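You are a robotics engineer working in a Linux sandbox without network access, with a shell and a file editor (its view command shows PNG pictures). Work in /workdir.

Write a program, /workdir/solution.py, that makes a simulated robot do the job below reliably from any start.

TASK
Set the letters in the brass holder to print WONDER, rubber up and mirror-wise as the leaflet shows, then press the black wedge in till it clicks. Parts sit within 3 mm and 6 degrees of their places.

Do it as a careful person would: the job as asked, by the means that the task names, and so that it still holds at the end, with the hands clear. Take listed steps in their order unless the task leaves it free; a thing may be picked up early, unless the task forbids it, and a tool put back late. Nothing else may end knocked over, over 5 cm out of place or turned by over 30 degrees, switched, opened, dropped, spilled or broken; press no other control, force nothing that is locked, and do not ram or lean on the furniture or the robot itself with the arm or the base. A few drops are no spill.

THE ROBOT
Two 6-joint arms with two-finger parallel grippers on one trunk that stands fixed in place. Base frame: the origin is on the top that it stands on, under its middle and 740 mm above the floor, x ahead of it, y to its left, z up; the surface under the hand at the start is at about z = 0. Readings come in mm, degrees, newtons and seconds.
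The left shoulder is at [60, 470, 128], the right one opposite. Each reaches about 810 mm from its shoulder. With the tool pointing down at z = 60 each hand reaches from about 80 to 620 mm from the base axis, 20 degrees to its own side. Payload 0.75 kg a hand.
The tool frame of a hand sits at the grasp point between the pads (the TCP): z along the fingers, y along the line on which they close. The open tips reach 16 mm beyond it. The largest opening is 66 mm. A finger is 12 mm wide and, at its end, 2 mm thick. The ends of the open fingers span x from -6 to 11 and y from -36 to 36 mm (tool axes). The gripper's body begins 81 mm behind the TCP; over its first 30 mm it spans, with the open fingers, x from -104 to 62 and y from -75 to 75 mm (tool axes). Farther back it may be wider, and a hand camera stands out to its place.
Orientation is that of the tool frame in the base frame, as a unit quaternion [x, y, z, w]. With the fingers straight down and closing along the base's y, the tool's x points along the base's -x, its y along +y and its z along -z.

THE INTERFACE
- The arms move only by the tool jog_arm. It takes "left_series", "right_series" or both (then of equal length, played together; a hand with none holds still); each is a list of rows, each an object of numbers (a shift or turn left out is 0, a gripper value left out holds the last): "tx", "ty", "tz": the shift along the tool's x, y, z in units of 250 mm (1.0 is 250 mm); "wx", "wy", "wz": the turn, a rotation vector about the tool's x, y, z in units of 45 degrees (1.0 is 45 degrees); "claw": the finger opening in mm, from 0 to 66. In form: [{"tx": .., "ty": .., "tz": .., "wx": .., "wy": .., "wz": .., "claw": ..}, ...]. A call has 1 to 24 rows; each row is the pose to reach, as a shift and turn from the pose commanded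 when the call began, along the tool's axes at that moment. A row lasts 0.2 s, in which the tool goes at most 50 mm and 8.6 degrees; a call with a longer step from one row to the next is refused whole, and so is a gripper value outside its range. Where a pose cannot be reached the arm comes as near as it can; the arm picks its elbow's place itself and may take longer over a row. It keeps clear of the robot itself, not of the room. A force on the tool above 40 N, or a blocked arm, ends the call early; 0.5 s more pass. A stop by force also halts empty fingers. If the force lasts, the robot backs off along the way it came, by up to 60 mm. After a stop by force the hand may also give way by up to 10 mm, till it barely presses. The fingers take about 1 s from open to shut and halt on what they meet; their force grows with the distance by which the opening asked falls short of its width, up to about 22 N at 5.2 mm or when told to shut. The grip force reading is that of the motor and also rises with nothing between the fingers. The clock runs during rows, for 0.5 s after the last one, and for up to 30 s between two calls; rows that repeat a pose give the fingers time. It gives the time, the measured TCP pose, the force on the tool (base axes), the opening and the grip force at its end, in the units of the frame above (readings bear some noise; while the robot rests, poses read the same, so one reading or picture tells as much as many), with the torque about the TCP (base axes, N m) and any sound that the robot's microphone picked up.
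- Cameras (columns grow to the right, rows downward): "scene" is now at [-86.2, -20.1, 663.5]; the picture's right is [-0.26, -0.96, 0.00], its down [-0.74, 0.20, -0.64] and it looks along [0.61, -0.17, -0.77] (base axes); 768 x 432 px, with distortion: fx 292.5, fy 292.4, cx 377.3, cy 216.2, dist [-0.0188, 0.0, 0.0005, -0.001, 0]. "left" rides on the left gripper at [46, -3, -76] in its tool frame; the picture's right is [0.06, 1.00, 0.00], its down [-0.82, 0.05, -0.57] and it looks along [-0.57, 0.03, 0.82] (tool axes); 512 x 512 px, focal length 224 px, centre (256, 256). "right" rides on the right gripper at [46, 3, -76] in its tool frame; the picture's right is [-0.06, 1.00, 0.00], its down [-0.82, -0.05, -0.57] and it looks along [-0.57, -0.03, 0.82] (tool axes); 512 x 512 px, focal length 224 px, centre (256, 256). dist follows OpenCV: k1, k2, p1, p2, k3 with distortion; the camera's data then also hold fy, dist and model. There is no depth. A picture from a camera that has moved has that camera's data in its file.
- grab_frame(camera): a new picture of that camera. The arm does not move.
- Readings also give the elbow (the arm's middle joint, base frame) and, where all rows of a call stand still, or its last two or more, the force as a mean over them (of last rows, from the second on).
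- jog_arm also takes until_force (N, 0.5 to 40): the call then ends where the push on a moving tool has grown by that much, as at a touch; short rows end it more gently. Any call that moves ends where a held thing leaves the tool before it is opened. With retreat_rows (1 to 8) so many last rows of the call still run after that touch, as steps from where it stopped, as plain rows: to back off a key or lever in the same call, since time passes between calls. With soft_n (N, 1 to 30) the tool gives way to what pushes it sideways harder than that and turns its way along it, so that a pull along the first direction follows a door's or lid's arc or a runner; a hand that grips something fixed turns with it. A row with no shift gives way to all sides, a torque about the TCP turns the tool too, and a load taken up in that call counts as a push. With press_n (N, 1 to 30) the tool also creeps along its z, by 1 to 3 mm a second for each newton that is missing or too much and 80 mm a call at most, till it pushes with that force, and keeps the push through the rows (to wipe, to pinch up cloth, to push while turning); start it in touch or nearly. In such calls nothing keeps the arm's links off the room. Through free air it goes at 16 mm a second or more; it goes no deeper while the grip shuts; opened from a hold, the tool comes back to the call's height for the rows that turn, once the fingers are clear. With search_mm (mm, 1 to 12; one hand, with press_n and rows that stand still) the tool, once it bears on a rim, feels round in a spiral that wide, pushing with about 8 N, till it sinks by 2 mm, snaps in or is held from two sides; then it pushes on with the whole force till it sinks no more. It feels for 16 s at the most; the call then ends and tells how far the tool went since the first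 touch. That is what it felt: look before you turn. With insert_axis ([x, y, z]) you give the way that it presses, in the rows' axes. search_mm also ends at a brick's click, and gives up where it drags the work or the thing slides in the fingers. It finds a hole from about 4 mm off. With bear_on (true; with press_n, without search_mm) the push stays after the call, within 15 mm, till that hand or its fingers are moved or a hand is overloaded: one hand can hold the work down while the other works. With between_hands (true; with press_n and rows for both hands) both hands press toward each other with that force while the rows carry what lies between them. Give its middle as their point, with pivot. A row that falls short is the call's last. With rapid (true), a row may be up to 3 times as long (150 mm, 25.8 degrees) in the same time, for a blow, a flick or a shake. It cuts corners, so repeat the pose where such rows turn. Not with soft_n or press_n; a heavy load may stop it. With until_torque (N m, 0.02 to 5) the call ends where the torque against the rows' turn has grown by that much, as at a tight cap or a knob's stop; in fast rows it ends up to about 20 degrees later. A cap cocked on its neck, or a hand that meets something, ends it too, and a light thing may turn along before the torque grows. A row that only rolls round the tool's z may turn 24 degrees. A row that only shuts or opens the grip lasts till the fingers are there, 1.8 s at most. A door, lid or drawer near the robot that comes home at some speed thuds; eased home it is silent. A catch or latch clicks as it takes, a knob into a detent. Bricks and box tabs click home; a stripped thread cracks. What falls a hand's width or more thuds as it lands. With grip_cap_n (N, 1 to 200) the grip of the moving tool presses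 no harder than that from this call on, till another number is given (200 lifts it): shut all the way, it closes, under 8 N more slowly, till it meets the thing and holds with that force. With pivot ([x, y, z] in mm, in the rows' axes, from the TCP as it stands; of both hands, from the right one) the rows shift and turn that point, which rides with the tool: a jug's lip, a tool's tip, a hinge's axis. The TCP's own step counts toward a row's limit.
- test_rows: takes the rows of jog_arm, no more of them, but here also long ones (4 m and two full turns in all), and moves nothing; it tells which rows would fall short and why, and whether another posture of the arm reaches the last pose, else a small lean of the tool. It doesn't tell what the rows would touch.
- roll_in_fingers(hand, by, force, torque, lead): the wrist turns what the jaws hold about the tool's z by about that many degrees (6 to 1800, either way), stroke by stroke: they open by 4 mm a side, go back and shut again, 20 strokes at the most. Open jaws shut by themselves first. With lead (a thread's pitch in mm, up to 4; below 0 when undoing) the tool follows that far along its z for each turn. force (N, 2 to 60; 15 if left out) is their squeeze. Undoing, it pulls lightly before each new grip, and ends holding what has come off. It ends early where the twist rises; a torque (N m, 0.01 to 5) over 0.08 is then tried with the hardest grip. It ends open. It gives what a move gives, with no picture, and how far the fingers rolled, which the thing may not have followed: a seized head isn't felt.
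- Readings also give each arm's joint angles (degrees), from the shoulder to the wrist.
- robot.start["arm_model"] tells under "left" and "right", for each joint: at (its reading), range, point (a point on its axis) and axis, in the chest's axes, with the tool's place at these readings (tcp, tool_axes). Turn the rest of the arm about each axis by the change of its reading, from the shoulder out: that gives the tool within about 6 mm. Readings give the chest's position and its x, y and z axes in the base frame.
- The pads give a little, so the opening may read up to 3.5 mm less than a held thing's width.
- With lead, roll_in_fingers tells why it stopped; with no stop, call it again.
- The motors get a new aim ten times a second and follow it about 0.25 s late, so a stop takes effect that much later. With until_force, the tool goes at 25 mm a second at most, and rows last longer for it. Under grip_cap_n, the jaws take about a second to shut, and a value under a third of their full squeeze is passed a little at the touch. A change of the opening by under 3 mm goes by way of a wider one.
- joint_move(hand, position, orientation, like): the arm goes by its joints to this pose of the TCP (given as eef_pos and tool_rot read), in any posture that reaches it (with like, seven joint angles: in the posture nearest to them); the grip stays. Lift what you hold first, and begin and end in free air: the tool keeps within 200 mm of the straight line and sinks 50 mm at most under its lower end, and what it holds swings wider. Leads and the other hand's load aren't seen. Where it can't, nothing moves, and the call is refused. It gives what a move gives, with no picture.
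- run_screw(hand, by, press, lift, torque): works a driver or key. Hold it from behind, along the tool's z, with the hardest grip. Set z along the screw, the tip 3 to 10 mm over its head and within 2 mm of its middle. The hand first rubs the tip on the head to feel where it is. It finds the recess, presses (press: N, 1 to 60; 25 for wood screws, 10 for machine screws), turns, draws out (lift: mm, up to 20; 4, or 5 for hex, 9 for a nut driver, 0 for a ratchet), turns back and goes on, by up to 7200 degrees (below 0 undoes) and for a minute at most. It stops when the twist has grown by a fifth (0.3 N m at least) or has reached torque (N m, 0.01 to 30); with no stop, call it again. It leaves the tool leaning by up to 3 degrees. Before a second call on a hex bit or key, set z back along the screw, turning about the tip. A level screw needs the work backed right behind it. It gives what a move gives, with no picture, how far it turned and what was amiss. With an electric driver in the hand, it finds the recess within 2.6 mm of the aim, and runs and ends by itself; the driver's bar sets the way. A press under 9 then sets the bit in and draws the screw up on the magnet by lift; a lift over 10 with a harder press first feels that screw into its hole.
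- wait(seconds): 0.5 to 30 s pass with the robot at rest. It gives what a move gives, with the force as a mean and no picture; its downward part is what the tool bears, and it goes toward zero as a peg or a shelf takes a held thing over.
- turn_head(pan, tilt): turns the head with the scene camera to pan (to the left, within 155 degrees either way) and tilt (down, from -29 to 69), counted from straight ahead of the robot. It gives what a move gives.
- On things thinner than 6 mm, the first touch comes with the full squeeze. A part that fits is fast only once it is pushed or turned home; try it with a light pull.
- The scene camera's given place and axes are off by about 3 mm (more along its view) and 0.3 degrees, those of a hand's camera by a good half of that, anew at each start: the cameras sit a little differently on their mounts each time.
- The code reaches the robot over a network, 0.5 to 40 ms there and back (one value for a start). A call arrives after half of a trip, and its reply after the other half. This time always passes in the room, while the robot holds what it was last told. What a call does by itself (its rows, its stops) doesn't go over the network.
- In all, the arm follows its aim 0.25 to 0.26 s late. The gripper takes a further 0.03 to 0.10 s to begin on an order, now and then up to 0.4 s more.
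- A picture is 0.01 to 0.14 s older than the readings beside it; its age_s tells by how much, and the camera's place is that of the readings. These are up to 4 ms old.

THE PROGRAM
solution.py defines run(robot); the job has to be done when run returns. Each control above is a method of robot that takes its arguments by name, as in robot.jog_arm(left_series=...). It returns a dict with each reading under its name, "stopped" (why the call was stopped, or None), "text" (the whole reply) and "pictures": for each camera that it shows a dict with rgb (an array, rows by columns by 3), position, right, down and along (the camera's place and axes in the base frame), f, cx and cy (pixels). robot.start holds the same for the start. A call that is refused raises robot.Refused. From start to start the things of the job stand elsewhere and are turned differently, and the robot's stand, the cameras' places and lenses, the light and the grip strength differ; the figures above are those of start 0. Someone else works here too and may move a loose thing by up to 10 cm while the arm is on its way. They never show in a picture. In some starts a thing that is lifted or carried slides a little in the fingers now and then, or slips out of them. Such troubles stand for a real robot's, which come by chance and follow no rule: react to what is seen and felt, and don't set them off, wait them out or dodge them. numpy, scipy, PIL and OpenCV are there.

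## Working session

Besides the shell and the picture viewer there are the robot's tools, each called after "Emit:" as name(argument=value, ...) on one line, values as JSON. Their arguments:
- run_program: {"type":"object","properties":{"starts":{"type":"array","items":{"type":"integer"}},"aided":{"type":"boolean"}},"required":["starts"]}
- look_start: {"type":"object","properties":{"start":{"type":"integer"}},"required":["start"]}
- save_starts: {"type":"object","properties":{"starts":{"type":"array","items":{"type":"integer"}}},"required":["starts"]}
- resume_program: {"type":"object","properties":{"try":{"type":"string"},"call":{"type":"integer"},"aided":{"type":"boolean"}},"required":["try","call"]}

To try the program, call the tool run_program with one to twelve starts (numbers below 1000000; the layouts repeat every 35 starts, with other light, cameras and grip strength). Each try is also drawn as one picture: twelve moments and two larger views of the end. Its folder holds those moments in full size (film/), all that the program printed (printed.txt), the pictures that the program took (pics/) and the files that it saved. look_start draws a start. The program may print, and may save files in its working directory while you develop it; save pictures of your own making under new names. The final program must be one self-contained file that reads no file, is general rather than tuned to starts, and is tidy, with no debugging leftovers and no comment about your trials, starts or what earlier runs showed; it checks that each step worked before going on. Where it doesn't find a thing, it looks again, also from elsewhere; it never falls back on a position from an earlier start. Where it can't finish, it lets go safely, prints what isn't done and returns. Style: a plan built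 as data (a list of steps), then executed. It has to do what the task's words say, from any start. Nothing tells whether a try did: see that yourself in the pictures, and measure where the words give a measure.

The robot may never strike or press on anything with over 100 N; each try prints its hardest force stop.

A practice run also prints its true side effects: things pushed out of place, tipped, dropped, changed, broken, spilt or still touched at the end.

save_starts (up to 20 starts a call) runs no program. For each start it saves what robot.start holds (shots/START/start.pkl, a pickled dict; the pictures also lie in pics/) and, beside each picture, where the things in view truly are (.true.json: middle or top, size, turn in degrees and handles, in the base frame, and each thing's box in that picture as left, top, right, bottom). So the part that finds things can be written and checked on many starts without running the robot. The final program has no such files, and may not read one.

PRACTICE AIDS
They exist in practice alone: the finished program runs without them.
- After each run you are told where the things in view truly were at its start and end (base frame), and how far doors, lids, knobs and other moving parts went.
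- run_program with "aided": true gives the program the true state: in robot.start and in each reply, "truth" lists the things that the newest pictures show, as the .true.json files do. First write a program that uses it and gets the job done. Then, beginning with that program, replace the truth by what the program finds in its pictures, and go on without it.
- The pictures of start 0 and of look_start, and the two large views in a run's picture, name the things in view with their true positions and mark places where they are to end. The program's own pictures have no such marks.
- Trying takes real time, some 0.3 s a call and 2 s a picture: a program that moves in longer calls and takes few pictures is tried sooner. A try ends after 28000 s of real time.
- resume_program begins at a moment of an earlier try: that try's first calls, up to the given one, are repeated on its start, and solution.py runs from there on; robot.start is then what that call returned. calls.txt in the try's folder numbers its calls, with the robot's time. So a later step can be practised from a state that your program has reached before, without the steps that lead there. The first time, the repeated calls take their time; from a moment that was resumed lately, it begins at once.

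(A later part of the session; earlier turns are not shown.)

```bash
cd /workdir && cat exp1.py devlog.py tab.py v2.py solution.py
```

```text
from core import *
from devlog import *
TIP=np.array([3.0,0,17])
def hold_for(direction,pitch=0,z=16,x=0): return shift(x,0,z)@turn(z=direction)@turn(y=pitch)@DOWN@shift(*-TIP)
def desc(m): return '%s %s'%(m[:3,3],spin_of(m))
class X:
    def __init__(s,robot):
        s.r=robot; s.a=Arm(robot,'right'); s.row={}
    def tp(s,name,truth):
        t=true_of(truth,name); return upright(*t['centre'][:2],t['yaw'])
    def rel(s,name):
        tr=s.r.last.get('truth'); h=true_of(tr,'holder'); t=true_of(tr,name)
        if h and t: print('   TRUE',name,'in holder',carry(inverse(upright(*h['centre'][:2],h['yaw'])),t['centre']),'yaw %.1f tilt %s'%(wrap(t['yaw']-h['yaw']),t['tilt']),'holder',h['centre'],h['yaw'])
    def level(s,view,fit,spread):
        up=fit.pose[:3,2]; err=np.degrees(np.cross(up,(0,0,1)))
        R=fit.pose[:3,:3]
        p=s.a.learn(view,err,R@np.diag(np.square(spread))@R.T)@fit.pose
        return p
    def flat(s,p,z):
        m=carry(p,(0,0,z)); return upright(m[0],m[1],yaw_of(p),m[2]-z)
    def sight(s,name,guess,first):
        a=s.a; v=a.look(); t=a.tilt_doubt()
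        if first and name!=WEDGE:
            c=[(apart(top,guess),top,x,y) for top,x,y in v.rubber_tops(0)]
            c.sort(key=lambda c:c[0]); r=v.read_stamp(*c[0][1:],t); print('read',r and r[0]); guess=r[1].pose
        elif first:
            moves=np.array([upright(guess[0,3]+dx,guess[1,3]+dy,w)@inverse(upright(guess[0,3],guess[1,3],0)) for dx in range(-14,15,2) for dy in range(-14,15,2) for w in (-6,0,6)])
            guess,sc=v.best_outline(SHAPES[name],guess,moves,-v.grey); print('wedge score',sc)
        f=v.fit(SHAPES[name],guess,(t,t,5,3,3,4),(4,3,2,2))
        p=s.flat(s.level(v,f,(1.0,1.0,100)),25)
        print('sight',name,'share %.2f n %d'%f[1:],desc(p),'lean %.1f'%lean_of(f.pose),a.offsets)
        return p
    def inhand(s,name,hold,v):
        f=v.fit(SHAPES[name],v.tool@inverse(hold),(1,6,0.7,3,0.7,3),(6,4,3,2,2))
        new=inverse(f.pose)@v.tool
        print('inhand share %.2f n %d'%f[1:],desc(hold@inverse(new)))
        return new
    def holder(s,guess,name,hold,first):
        a=s.a; v=a.look(); t=a.tilt_doubt(); s.rel(name)
        blind=v.cover(v.blind.copy(),carry(v.tool@inverse(hold),SHAPES[name].corners))
        if first:
            moves=np.array([upright(guess[0,3]+dx,guess[1,3]+dy,w)@inverse(upright(guess[0,3],guess[1,3],0)) for dx in range(-15,16,3) for dy in range(-15,16,3) for w in range(-9,10,3)])
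            guess,sc=v.best_outline(HOLDER,guess,moves,np.clip(v.yellowness,0,0.5),blind,gap=4); print('holder score',sc)
        for n,p in s.row.items(): v.cover(blind,carry(guess@p,SHAPES[n].corners))
        f=v.fit(HOLDER,guess,(0.3*t,t,5,5,5,5),(8,6,4,3,2,2),blind)
        p=s.flat(s.level(v,f,(100,1.0,100)),RIM)
        tr=s.r.last.get('truth'); h=true_of(tr,'holder'); t=true_of(tr,name)
        tx=carry(inverse(upright(*h['centre'][:2],h['yaw'])),t['centre'])[0]
        p=p@shift((inverse(p)@v.tool@inverse(hold))[0,3]-tx)
        print('holder share %.2f n %d'%f[1:],desc(p),'lean %.1f'%lean_of(f.pose),'piece in holder',desc(inverse(p)@v.tool@inverse(hold)))
        return p,hold
    def pick(s,name,piece,hold):
        a=s.a
        a.send(a.swing(shift(z=75)@piece@hold),claw=44); a.bias[:]=0
        piece=s.sight(name,piece,True)
        if name in TWO_WAY and (inverse(a.tool())@piece@hold)[0,0]<0: piece=piece@turn(z=180)
        a.settle(shift(z=26)@piece@hold,2.5,2)
        piece=s.sight(name,piece,False)
        print('settle',a.settle(piece@hold,1.3,4))
        a.grip(0,2); print('grip',a.value('grip_width'),a.value('grasp_force'))
        a.glide(shift(z=60)@piece@hold); print('grip',a.value('grip_width'))
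        return s.inhand(name,hold,a.look())
    def where(s,tag,H,hold):
        a=s.a; print('  ',tag,desc(inverse(H)@a.tool()@inverse(hold)),'F',H[:3,:3].T@a.value('force'),'w',a.value('grip_width'),{k:v for k,v in a.reply.items() if not k.startswith(('left','right','chest','head','clock','text','truth','pictures','stopped'))})
    def place(s,name,H,hold):
        a=s.a; x=slot(name); gap=0.7 if name==WEDGE else 6
        a.send(a.swing(H@shift(x+gap,0,58)@hold)); a.bias[:]=0
        H,hold=s.holder(H,name,hold,True)
        def at(dx,y,z,roll): return H@shift(x+dx,y,z)@turn(x=roll)@hold
        a.settle(at(gap,0,48,0),2,2)
        a.settle(at(gap,3.5,RIM+5,5),2,2)
        H,hold=s.holder(H,name,hold,False)
        print('settle',a.settle(at(gap,3.5,RIM+4,5),1.0,5)); s.where('entry',H,hold)
        a.push([at(gap,3.5,RIM-4,5)],2); s.where('land',H,hold)
        a.push([at(gap,-1.5,RIM-5,5)],1.5); s.where('slide',H,hold)
        a.push([at(gap,-1,RIM-8,0),at(gap,0,FLOOR-2,0)],2); s.where('down',H,hold)
        a.look(); s.rel(name)
        if name!=WEDGE: a.push([at(-3,0,FLOOR-1,0)],2); s.where('close up',H,hold)
        else:
            for d in (4,7,10,13): a.push([at(0.7,0,FLOOR-d,0)],2); s.where('press',H,hold); a.look(); s.rel(name)
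        a.look(); s.rel(name)
        a.command=a.reading() if 0 else a.command
        a.glide(a.tool()); s.where('relax',H,hold)
        a.grip(34,3)
        a.glide(shift(z=55)@a.tool()); a.look(); s.rel(name)
        s.row[name]=shift(x,0,FLOOR)
        return H
def go(robot):
    x=X(robot); a=x.a
    a.send(a.swing(upright(300,-330,0,200)@DOWN)); print(a.calibrate(),a.mount_error[:3,3])
    robot.turn_head(pan=-20,tilt=62)
    tr=robot.start['truth']; H=x.tp('holder',tr)
    for name in ROW:
        tr=robot.grab_frame(camera='scene')['truth']
        piece=x.tp(name,tr if true_of(tr,name) else robot.start['truth'])
        best=min((0,180),key=lambda d:max(abs(joints_for('right',p@hold_for(d))[5]) for p in (piece,H)))
        print('=====',name,best)
        hold=x.pick(name,piece,hold_for(best))
        H=x.place(name,H,hold)
    tr=robot.grab_frame(camera='right')['truth']
    for n in ROW: x.rel(n)
import pickle,numpy as np
np.set_printoptions(suppress=True,precision=2,linewidth=190)
class Logged:
    def __init__(s,r): s.r=r; s.start=r.start; s.Refused=r.Refused; s.log=[]; s.n=0; s.last=r.start
    def __getattr__(s,name):
        def f(**k):
            out=getattr(s.r,name)(**k); s.n+=1; s.last=out
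            s.log.append((s.n,name,k,{a:b for a,b in out.items() if a!='pictures'})); return out
        return f
    def save(s): pickle.dump((s.start,s.log),open('log.pkl','wb'))
NAMES={c:f'letter {c.lower()} stamp' for c in 'WONDERAS'}; NAMES['wedge']='locking wedge'; NAMES['holder']='brass letter holder'
def true_of(truth,name):
    if isinstance(truth,dict): truth=truth.get('things',truth)
    for t in truth:
        if t['name']==NAMES[name]: return t
import json,pickle,glob
import numpy as np
def truth(s):
    T={}
    for c in ['scene','left','right']:
        try: d=json.load(open(f'shots/{s}/pics/000_{c}.true.json'))
        except Exception: continue
        for t in d['things']:
            T.setdefault(t['name'],t)
    return T
if __name__=='__main__':
  for s in range(35):
    T=truth(s)
    d=pickle.load(open(f'shots/{s}/start.pkl','rb'))
    out=[]
    for n in ['brass letter holder']+[f'letter {c} stamp' for c in 'wonderas']+['locking wedge']:
        t=T.get(n)
        k='H' if 'holder' in n else ('K' if 'wedge' in n else n[7].upper())
        out.append(f"{k}({t['centre'][0]:.0f},{t['centre'][1]:.0f},{t['yaw']:.0f}{',T%d'%t['tilt'] if t['tilt'] else ''})" if t else f'{k}(-)')
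    print(s,' '.join(out))
    print('    L',d['left_eef_pos'],'R',d['right_eef_pos'],d['head pan, tilt'],d['pictures']['scene']['position'], d['pictures']['scene']['f'], d['pictures']['left']['f'])
import pickle,time,sys
from core import *
from tab import truth
from devlog import NAMES
for s in range(35):
    p=pickle.load(open(f'shots/{s}/start.pkl','rb'))['pictures']['scene']
    v=View(p,camera_pose(p)); r=Room(); t=time.time(); ok=r.survey(v); t=time.time()-t; T=truth(s)
    h=T[NAMES['holder']]; H=upright(*h['centre'][:2],h['yaw'])
    P={n:upright(*T[NAMES[n]]['centre'][:2],T[NAMES[n]]['yaw']) for n in WIDTH if NAMES[n] in T}
    sp=np.array(r.spots); d={n:np.hypot(*(sp[:,:2]-q[:2,3]).T).min() for n,q in P.items()}
    extra=[tuple(np.int32(x[:2]).tolist()) for x in sp if min(np.hypot(*(x[:2]-q[:2,3])) for q in P.values())>15]
    print(s,'wall',r.wall,'leaf %.0f %.0f'%(r.leaflet[0,3],yaw_of(r.leaflet)),'H',ok and '%.0f %.1f'%(apart(r.holder,H),wrap(yaw_of(r.holder)-h['yaw'],180)),'miss',[n for n in d if d[n]>15],'front %.0f'%max(carry(inverse(r.leaflet),q[:3,3])[0] for q in P.values()),extra,'%.1fs'%t)
import sys; sys.path.insert(0,'/workdir')
from devlog import *
import exp1
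def run(robot):
    robot=Logged(robot)
    so=sys.stdout; sys.stdout=open('res.txt','w')
    try: exp1.go(robot)
    finally: robot.save(); sys.stdout.close(); sys.stdout=so
```

View /workdir/start0/pics/000_scene.png

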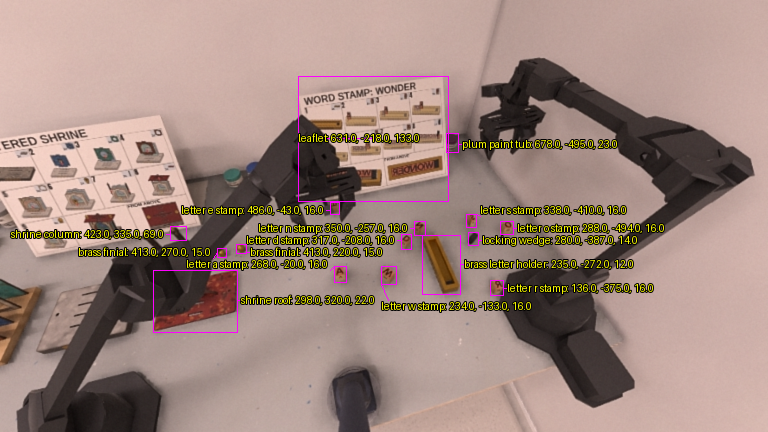

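```bash
cd /workdir && python3 tab.py | grep -v '^    L' ; cat mont.py crop.py; cat runs/011_start4/res.txt | head -70; ls runs/011_start4 runs/011_start4/pics | head -30
```

```text
0 H(235,-272,178) W(234,-133,35) O(288,-494,-105) N(350,-257,27) D(317,-208,33) E(486,-43,-175) R(136,-375,-94) A(268,-20,-90) S(338,-410,-90) K(280,-387,-150)
1 H(299,-206,-153) W(242,-121,170) O(291,-360,-122) N(244,-400,-80) D(165,-225,-144) E(356,132,19) R(399,-77,-17) A(-) S(338,-410,-90) K(319,14,15)
2 H(298,-189,-82) W(93,-111,70) O(345,-60,-23) N(265,-359,-176) D(396,-93,-177) E(448,-74,-31) R(424,-357,88) A(-) S(338,-410,-90) K(181,-51,-1)
3 H(265,-253,-111) W(431,-65,173) O(301,-129,-125) N(463,-214,-39) D(385,-69,125) E(408,-151,-3) R(373,-453,107) A(-) S(338,-410,-90) K(363,-238,48)
4 H(253,-241,169) W(323,42,-32) O(343,-109,58) N(318,-334,27) D(407,-78,22) E(444,-234,-78) R(452,-135,-163) A(-) S(338,-410,-90) K(430,-308,-169)
5 H(223,115,-83) W(424,-9,-138) O(137,-186,55) N(196,-427,129) D(337,-178,-19) E(298,-27,71) R(434,-168,-56) A(218,-20,-90) S(288,-410,-90) K(306,-84,-116)
6 H(197,-231,-4) W(351,-115,156) O(414,-158,-70) N(305,-218,131) D(290,-136,-93) E(399,-200,141) R(190,-409,79) A(-) S(-) K(352,-217,78)
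7 H(278,67,-1) W(181,-74,51) O(257,-139,133) N(262,-10,-118) D(307,-140,-80) E(24,-203,109) R(280,-288,171) A(168,-20,-90) S(238,-410,-90) K(348,-133,-179)
8 H(128,-22,67) W(488,-286,16) O(413,-249,-110) N(251,-268,-120) D(472,-131,-135) E(429,-356,146) R(277,-191,106) A(-) S(338,-460,-90) K(452,29,165)
9 H(180,-325,47) W(398,-100,53) O(432,-224,146) N(265,-177,107) D(344,-91,21) E(316,-311,-169) R(274,-261,-104) A(268,-70,-90) S(338,-460,-90) K(299,-512,108)
10 H(197,-296,-56) W(338,80,175) O(190,-174,-100) N(288,-231,49) D(282,-9,-163) E(327,-137,-35) R(320,-320,-26) A(-) S(288,-410,-90) K(259,-119,59)
11 H(294,-161,76) W(461,56,167) O(387,-109,36) N(402,-326,-77) D(158,-191,-91) E(307,-276,33) R(431,-183,-101) A(268,-20,-90) S(338,-410,-90) K(384,73,36)
12 H(369,-83,-10) W(379,35,-88) O(249,-199,-173) N(436,-303,98) D(353,-6,3) E(168,-256,56) R(428,-255,160) A(268,-20,-90) S(338,-410,-90) K(264,-437,143)
13 H(336,12,79) W(212,-206,-47) O(418,-296,26) N(306,-136,-100) D(439,-233,-145) E(470,-127,92) R(412,-32,178) A(268,-20,-90) S(338,-410,-90) K(216,1,-100)
14 H(252,-298,1) W(332,-134,-168) O(333,-230,-38) N(398,-336,109) D(122,-28,58) E(125,-97,147) R(138,-238,-11) A(-) S(288,-460,-90) K(261,-131,-47)
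15 H(263,127,-28) W(219,-111,94) O(322,-194,18) N(160,-176,-64) D(304,-81,21) E(166,-48,112) R(268,-350,-171) A(218,-20,-90) S(288,-410,-90) K(317,-284,-125)
16 H(242,-265,0) W(284,-63,4) O(407,-252,118) N(81,-348,-13) D(195,-371,116) E(401,-6,67) R(248,-124,-14) A(-) S(288,-410,-90) K(419,-56,-174)
17 H(281,-120,1) W(221,-47,13) O(203,-178,-167) N(416,-304,-128) D(395,-153,-70) E(473,-170,161) R(169,-328,180) A(268,-20,-90) S(338,-410,-90) K(378,23,143)
18 H(229,-312,49) W(382,-78,163) O(341,-330,37) N(321,-109,-84) D(248,-208,-144) E(383,-166,-100) R(344,-374,166) A(-) S(338,-460,-90) K(179,-419,-35)
19 H(401,-328,80) W(387,20,-164) O(296,-125,111) N(426,-121,-52) D(234,-107,15) E(435,-61,31) R(207,-259,3) A(268,-20,-90) S(338,-410,-90) K(395,-479,-34)
20 H(398,-228,116) W(201,86,-76) O(230,-137,-1) N(89,-169,145) D(238,127,89) E(326,-16,-86) R(57,-279,70) A(218,-20,-90) S(288,-410,-90) K(241,41,-176)
21 H(462,-23,95) W(438,-175,-113) O(345,-501,-31) N(152,-208,-143) D(398,39,-89) E(490,-301,-116) R(264,-278,-94) A(268,-20,-90) S(338,-410,-90) K(96,-47,91)
22 H(327,-219,-131) W(179,-139,156) O(268,-567,58) N(423,-245,122) D(454,-76,-147) E(268,22,-124) R(385,-371,-71) A(268,-70,-90) S(338,-460,-90) K(449,-318,127)
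23 H(233,89,-44) W(453,-63,71) O(329,-327,143) N(216,-463,67) D(344,99,33) E(375,14,122) R(370,-195,79) A(268,-20,-90) S(338,-410,-90) K(328,-210,51)
24 H(362,-172,-90) W(235,-185,108) O(325,-356,13) N(421,-294,-26) D(334,10,80) E(239,-119,40) R(318,-301,162) A(-) S(288,-460,-90) K(307,-170,-32)
25 H(378,-199,-160) W(234,91,140) O(259,-219,20) N(392,-296,-131) D(197,-63,163) E(152,-240,43) R(410,-481,171) A(-) S(338,-410,-90) K(221,-439,151)
26 H(415,-166,2) W(320,-231,-180) O(204,-66,117) N(269,-69,-172) D(367,-95,74) E(173,62,-83) R(464,-244,65) A(268,-20,-90) S(338,-410,-90) K(233,-233,-52)
27 H(420,-406,-120) W(266,44,-47) O(271,-84,119) N(218,-360,5) D(323,-259,117) E(248,-153,-12) R(366,-300,-12) A(-) S(-) K(209,-486,-69)
28 H(256,-251,92) W(119,-218,51) O(370,-316,-14) N(67,-270,-79) D(176,-122,19) E(247,42,-160) R(180,-507,-127) A(-) S(238,-460,-90) K(331,-197,-165)
29 H(429,42,-170) W(299,-109,-36) O(176,-142,-9) N(291,-207,0) D(174,5,-126) E(442,-213,-67) R(377,-221,-131) A(268,-20,-90) S(338,-410,-90) K(364,-284,-15)
30 H(284,-306,-2) W(322,-160,143) O(208,-361,-165) N(309,-45,111) D(268,82,15) E(392,87,75) R(235,-175,180) A(268,-20,-90) S(338,-410,-90) K(273,-107,156)
31 H(88,-231,-128) W(372,-60,67) O(363,-288,5) N(280,-346,64) D(205,-238,123) E(138,-119,-51) R(344,-112,-125) A(-) S(238,-410,-90) K(70,-354,115)
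32 H(301,-274,59) W(190,-6,-47) O(357,-54,-113) N(413,-351,-166) D(420,-241,-111) E(423,10,-110) R(289,-397,57) A(-) S(338,-410,-90) K(140,-178,58)
33 H(193,-155,82) W(305,-164,-142) O(287,-343,169) N(392,-27,160) D(321,12,-91) E(471,-200,-156) R(228,-408,-95) A(-) S(-) K(393,-312,145)
34 H(222,-190,38) W(426,-61,168) O(221,-497,178) N(382,-276,-59) D(460,-180,161) E(477,34,87) R(425,-220,-94) A(268,-20,-90) S(338,-410,-90) K(349,-169,-28)
import sys,cv2,numpy as np
def mont(ims,cols,out,scale=1):
    ims=[cv2.resize(i,None,fx=scale,fy=scale,interpolation=cv2.INTER_CUBIC if scale>1 else cv2.INTER_AREA) if scale!=1 else i for i in ims]
    h=max(i.shape[0] for i in ims); w=max(i.shape[1] for i in ims)
    rows=(len(ims)+cols-1)//cols
    M=np.zeros((rows*h,cols*w,3),np.uint8)
    for k,i in enumerate(ims):
        if i.ndim==2: i=cv2.cvtColor(i,cv2.COLOR_GRAY2BGR)
        M[k//cols*h:k//cols*h+i.shape[0],k%cols*w:k%cols*w+i.shape[1]]=i
    cv2.imwrite(out,M)
if __name__=='__main__':
    mont([cv2.imread(f) for f in sys.argv[4:]],int(sys.argv[2]),sys.argv[1],float(sys.argv[3]))
import sys,cv2,numpy as np
from mont import mont
# crop.py out cols scale  file:x0,y0,x1,y1 ...
ims=[]
for a in sys.argv[4:]:
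    f,b=a.split(':'); x0,y0,x1,y1=map(int,b.split(','))
    im=cv2.imread(f)[y0:y1,x0:x1]
    ims.append((255*(im/255.)**0.7).astype(np.uint8))
mont(ims,int(sys.argv[2]),sys.argv[1],float(sys.argv[3]))
True [ 0.74 -2.81 -0.08]
===== R 180
read R
sight R share 1.00 n 24 [ 452.94 -136.09   -0.53] [  -0.     -0.   -166.47] lean 3.7 [ 0.   -0.02 -0.02 -3.36 -0.02  0.02]
sight R share 1.00 n 35 [ 453.05 -136.31   -1.  ] [  -0.     -0.   -166.44] lean 0.6 [ 0.15 -0.12 -0.12 -3.43 -0.12 -0.27]
settle 1.1559286932193067
grip 20.7 33.2
grip 20.7
inhand share 1.00 n 29 [0.22 0.03 0.62] [ 0.26 -0.13  0.02]
   TRUE R in holder [-56.5   -2.83  74.  ] yaw 4.0 tilt 1 holder [253.0, -241.0, 12.0] 169.0
holder score 0.3495862871426601
holder share 1.00 n 76 [ 251.87 -239.54   -1.24] [  0.     0.   165.44] lean 1.2 piece in holder [-56.5   -3.53  57.98] [0.79 0.02 4.11]
   TRUE R in holder [-52.54   3.03  45.  ] yaw 0.0 tilt 5 holder [253.0, -241.0, 12.0] 169.0
holder share 1.00 n 79 [ 251.53 -239.7    -1.27] [  0.     0.   165.34] lean 0.5 piece in holder [-52.54   4.32  28.9 ] [ 4.87  0.49 -0.15]
settle 0.3817680949754648
   entry [-52.86   2.85  27.14] [4.32 0.51 0.24] F [-0.61 -0.06 -0.8 ] w 20.7 {}
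   land [-52.82   2.97  21.57] [ 4.77  0.32 -0.08] F [1.65 1.98 5.4 ] w 20.7 {}
   slide [-51.03  -0.14  17.92] [ 5.17 -0.2  -0.07] F [0.42 1.56 0.8 ] w 20.7 {}
   down [-51.98  -0.42  10.67] [-0.9   0.39  0.12] F [-1.66 -1.57  4.9 ] w 20.7 {}
   TRUE R in holder [-49.03   0.66  27.  ] yaw 0.0 tilt 1 holder [254.0, -241.0, 12.0] 169.0
   close up [-60.53  -0.88  10.87] [-0.36  0.34  0.55] F [2.99 1.61 0.4 ] w 20.7 {}
   TRUE R in holder [-58.24   0.9   27.  ] yaw 0.0 tilt 0 holder [254.0, -241.0, 12.0] 169.0
   relax [-60.53  -0.89  10.97] [-0.36  0.34  0.44] F [-1.08 -1.01 -1.5 ] w 20.7 {}
   TRUE R in holder [-58.24   0.9   27.  ] yaw 0.0 tilt 0 holder [254.0, -241.0, 12.0] 169.0
===== E 180
read E
sight E share 0.90 n 19 [ 443.63 -232.8    -1.28] [  0.    0.  -80.7] lean 0.4 [ 0.32 -0.23 -0.23 -3.74 -0.32 -0.22]
sight E share 0.85 n 28 [ 443.15 -233.11   -2.14] [  0.    0.  -80.7] lean 0.4 [ 0.29 -0.2  -0.2  -3.75 -0.29 -0.14]
settle 0.639131762758991
grip 20.7 32.7
grip 20.7
inhand share 1.00 n 27 [0.7  0.19 0.77] [ 0.3  -0.17  0.28]
   TRUE E in holder [-38.04   1.77  71.  ] yaw 0.0 tilt 1 holder [254.0, -241.0, 12.0] 169.0
holder score 0.37065767954631024
holder share 1.00 n 76 [ 252.79 -240.07   -1.5 ] [  0.     0.   165.44] lean 0.6 piece in holder [-38.04   2.08  54.69] [ 0.7  -0.09 -0.03]
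   TRUE E in holder [-35.88   1.17  46.  ] yaw 0.0 tilt 5 holder [254.0, -241.0, 12.0] 169.0
holder share 1.00 n 79 [ 252.8  -240.6    -1.21] [  0.     0.   165.41] lean 0.4 piece in holder [-35.88   2.4   28.9 ] [4.19 0.29 0.13]
settle 0.44166746059510154
   entry [-36.56   3.1   27.01] [4.06 0.67 0.23] F [-0.93 -1.17 -1.8 ] w 20.7 {}
   land [-37.64   2.64  21.96] [ 4.76  0.4  -0.09] F [ 1.49  1.83 -0.7 ] w 20.7 {}
   slide [-35.86  -0.06  19.51] [ 5.16 -0.12 -0.22] F [2.49 6.33 3.3 ] w 20.7 {}
   down [-37.75  -0.54  10.84] [-0.92  0.6   0.12] F [-0.9  -2.09  0.  ] w 20.7 {}
   TRUE E in holder [-36.67   0.    27.  ] yaw 0.0 tilt 1 holder [254.0, -241.0, 12.0] 169.0
   close up [-43.11  -0.95  10.88] [ 0.05 -0.08  0.4 ] F [3.57 1.76 0.5 ] w 20.7 {}
   TRUE E in holder [-41.77   0.03  27.  ] yaw 0.0 tilt 1 holder [254.0, -241.0, 12.0] 169.0
   relax [-43.22  -0.73  11.07] [0.26 0.07 0.52] F [ 0.84  0.74 -1.7 ] w 20.7 {}
   TRUE E in holder [-41.58  -0.95  27.  ] yaw -1.0 tilt 0 holder [254.0, -241.0, 12.0] 169.0
===== D 0
read D
sight D share 1.00 n 22 [408.44 -79.21   0.08] [ 0.    0.   18.18] lean 0.4 [ 0.31 -0.19 -0.19 -3.87 -0.36  0.04]
sight D share 1.00 n 37 [408.04 -79.68  -0.81] [ 0.    0.   18.38] lean 0.2 [ 0.31 -0.17 -0.17 -3.87 -0.34  0.07]
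settle 0.89492585975308
grip 20.7 33.0
grip 20.7
inhand share 0.86 n 25 [-0.54 -0.15  0.63] [-0.43 -0.68  0.07]
   TRUE D in holder [-24.13  -1.63  74.  ] yaw 0.0 tilt 1 holder [254.0, -241.0, 12.0] 169.0
holder score 0.33402696059458226
holder share 1.00 n 82 [ 250.38 -238.74   -1.12] [  0.     0.   165.57] lean 0.0 piece in holder [-24.13  -0.99  57.04] [ 0.46  0.17 -0.28]
   TRUE D in holder [-19.41   0.3   45.  ] yaw 0.0 tilt 5 holder [254.0, -241.0, 12.0] 169.0
holder share 1.00 n 101 [ 250.36 -239.74   -1.31] [  0.     0.   165.82] lean 0.3 piece in holder [-19.41   2.03  28.64] [ 4.62  0.23 -0.29]
settle 0.6533467967138701
   entry [-20.24   3.31  26.4 ] [4.24 0.31 0.08] F [-0.56 -1.07 -0.6 ] w 20.7 {}
   land [-20.46   2.12  20.7 ] [4.46 0.2  0.24] F [0.82 0.83 0.4 ] w 20.7 {}
   slide [-20.44   2.1   18.62] [ 5.19 -0.16 -0.24] F [1.25 6.09 1.5 ] w 20.7 {}
   down [-21.03   0.65  10.61] [-0.88  0.35 -0.01] F [-0.24 -1.09  2.9 ] w 20.7 {}
   TRUE D in holder [-20.22  -0.52  27.  ] yaw -1.0 tilt 1 holder [254.0, -240.0, 12.0] 170.0
   close up [-26.99   0.03  10.38] [-0.05 -0.12  0.39] F [4.52 4.55 4.7 ] w 20.7 {}
   TRUE D in holder [-26.3   -0.58  27.  ] yaw 0.0 tilt 1 holder [254.0, -240.0, 12.0] 170.0
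   relax [-27.22   0.15  10.48] [ 0.07 -0.11  0.39] F [-0.01  2.06  0.9 ] w 20.7 {}
   TRUE D in holder [-26.3   -0.58  27.  ] yaw 0.0 tilt 0 holder [254.0, -240.0, 12.0] 170.0
runs/011_start4:
calls.txt
film
film.png
log.pkl
pics
printed.txt
res.txt
solution.py

runs/011_start4/pics:
000_left.json
000_left.png
000_right.json
000_right.png
000_scene.json
000_scene.png
002_right.json
002_right.png
004_scene.json
004_scene.png
006_right.json
006_right.png
008_right.json
008_right.png
017_right.json
017_right.png
019_right.json
019_right.png
024_right.json
```

```bash
cd /workdir && ls runs/011_start4/pics/*.png | xargs -n1 basename | tr '\n' ' '; tail -62 runs/011_start4/res.txt | cut -c1-200 | grep -v TRUE | head -70
```

```text
000_left.png 000_right.png 000_scene.png 002_right.png 004_scene.png 006_right.png 008_right.png 017_right.png 019_right.png 024_right.png 030_right.png 032_right.png 037_right.png 038_scene.png 040_right.png 043_right.png 050_right.png 053_right.png 058_right.png 066_right.png 068_right.png 073_right.png 074_scene.png 076_right.png 078_right.png 087_right.png 089_right.png 094_right.png 103_right.png 105_right.png 110_right.png 111_scene.png 113_right.png 117_right.png 124_right.png 127_right.png 131_right.png 137_right.png 139_right.png 144_right.png 145_scene.png 147_right.png 149_right.png 154_right.png 156_right.png 161_right.png 168_right.png 170_right.png 174_right.png 175_scene.png 177_right.png 180_right.png 188_right.png 190_right.png 194_right.png 199_right.png 201_right.png 206_right.png 207_scene.png 209_right.png 211_right.png 215_right.png 218_right.png 221_right.png 230_right.png 232_right.png 234_right.png inhand share 1.00 n 33 [-1.73 -0.06 -0.57] [-0.11  0.39 -0.06]
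holder score 0.3644032753709602
holder share 1.00 n 73 [ 249.22 -241.06   -0.8 ] [  0.     0.   166.28] lean 0.1 piece in holder [18.13 -4.03 56.14] [ 0.72  0.31 -0.23]
holder share 1.00 n 90 [ 248.66 -241.43   -0.76] [  0.     0.   166.58] lean 0.8 piece in holder [20.39  0.81 28.39] [4.18 0.02 0.16]
settle 0.6813422298618727
   entry [20.22  3.8  27.18] [4.5  0.25 0.04] F [ 1.06 -0.98 -1.3 ] w 20.7 {}
   land [19.44  3.4  20.38] [ 5.1  -0.06  0.21] F [0.01 0.82 1.4 ] w 20.7 {}
   slide [18.79  2.06 16.82] [ 5.65  0.   -0.24] F [1.42 7.84 1.6 ] w 20.7 {}
   down [19.74  0.72 10.08] [-0.6   0.23 -0.2 ] F [-1.3  -3.19  2.  ] w 20.7 {}
   close up [11.25  0.49 11.07] [-0.27  0.15  0.11] F [1.69 1.95 0.4 ] w 20.7 {}
   relax [11.05  0.62 11.18] [-0.18  0.28  0.11] F [-1.06 -1.18 -0.6 ] w 20.7 {}
===== W 180
read W
sight W share 1.00 n 29 [324.54  41.42  -0.42] [  0.     0.   -34.95] lean 0.6 [ 0.27 -0.08 -0.08 -3.58 -0.4  -0.6 ]
sight W share 0.98 n 42 [323.33  41.35  -0.5 ] [  0.     0.   -35.29] lean 0.4 [ 0.28 -0.05 -0.05 -3.53 -0.43 -0.54]
settle 0.5134710248207586
grip 20.7 33.6
grip 20.7
inhand share 1.00 n 34 [1.42 0.06 2.16] [ 0.3  -0.28  0.15]
holder score 0.35851495654711063
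holder share 1.00 n 49 [ 250.78 -244.07   -1.7 ] [  0.     0.   165.73] lean 0.0 piece in holder [46.46 -2.87 55.57] [0.85 0.42 1.15]
holder share 0.98 n 58 [ 250.9  -244.07   -1.29] [  0.     0.   165.77] lean 0.0 piece in holder [44.15  4.45 27.9 ] [ 5.08  0.36 -0.09]
settle 0.9541121364030412
   entry [44.45  3.47 27.91] [ 4.72  0.19 -0.17] F [ 0.19  0.05 -0.3 ] w 20.7 {}
   land [44.5   3.38 22.02] [4.83 0.16 0.34] F [0.85 0.73 8.8 ] w 20.7 {}
   slide [44.7   0.12 18.28] [ 5.55 -0.21  0.01] F [0.9 5.8 0.4] w 20.7 {}
   down [43.53 -1.1  11.  ] [-0.79  0.55  0.06] F [-1.01 -2.11  2.4 ] w 20.7 {}
   close up [36.3  -1.59 12.42] [-0.3   0.15  0.13] F [ 1.82  0.56 -0.1 ] w 20.7 {}
   relax [36.25 -1.55 12.63] [-0.17  0.06  0.01] F [ 0.47 -1.84 -2.4 ] w 20.7 {}
===== wedge 180
wedge score 41.526181428328805
sight wedge share 1.00 n 16 [ 429.51 -307.58   -1.06] [  -0.    -0.  -172.1] lean 0.1 [ 0.28 -0.05 -0.05 -3.53 -0.42 -0.52]
sight wedge share 1.00 n 24 [ 429.02 -308.15   -0.71] [  -0.     -0.   -172.51] lean 0.1 [ 0.29 -0.04 -0.04 -3.53 -0.41 -0.52]
settle 0.9679785723011113
grip 20.7 33.4
grip 20.7
inhand share 1.00 n 17 [ 0.82  0.04 -0.51] [ 0.05  0.25 -0.02]
holder score 0.34341301716549294
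holder share 1.00 n 48 [ 250.1  -244.05   -1.87] [  0.    0.  165.2] lean 0.1 piece in holder [58.43 -1.65 57.54] [0.65 0.32 0.72]
holder share 0.96 n 53 [ 250.18 -244.24   -0.82] [  0.    0.  165.4] lean 0.5 piece in holder [59.63  4.34 27.87] [ 5.1   0.   -0.08]
settle 0.7620015209461873
   entry [60.08  3.72 26.33] [ 4.69  0.25 -0.06] F [-0.6  -0.88  0.2 ] w 20.7 {}
   land [59.78  2.88 21.72] [ 4.47  0.19 -0.01] F [ 0.72  0.81 16.1 ] w 20.7 {}
   slide [59.37 -0.36 18.17] [ 5.16  0.04 -0.11] F [ 0.29  2.86 -0.6 ] w 20.7 {}
   down [58.38 -1.23 15.01] [-1.69  0.51  0.12] F [-0.01  3.2  15.9 ] w 20.7 {}
   press [58.15 -0.91 13.99] [-0.69  0.66 -0.23] F [ 1.78  9.04 22.1 ] w 20.7 {}
   press [58.16 -1.05 13.8 ] [-0.78  0.52  0.22] F [ 2.12  8.92 27.5 ] w 20.7 {}
```

```bash
cd /workdir/runs/011_start4/pics && python3 /workdir/mont.py /workdir/my/m1.png 4 0.8 019_right.png 024_right.png 053_right.png 058_right.png 089_right.png 094_right.png 190_right.png 194_right.png 215_right.png 218_right.png 206_right.png 234_right.png
```

```text
(no output)
```

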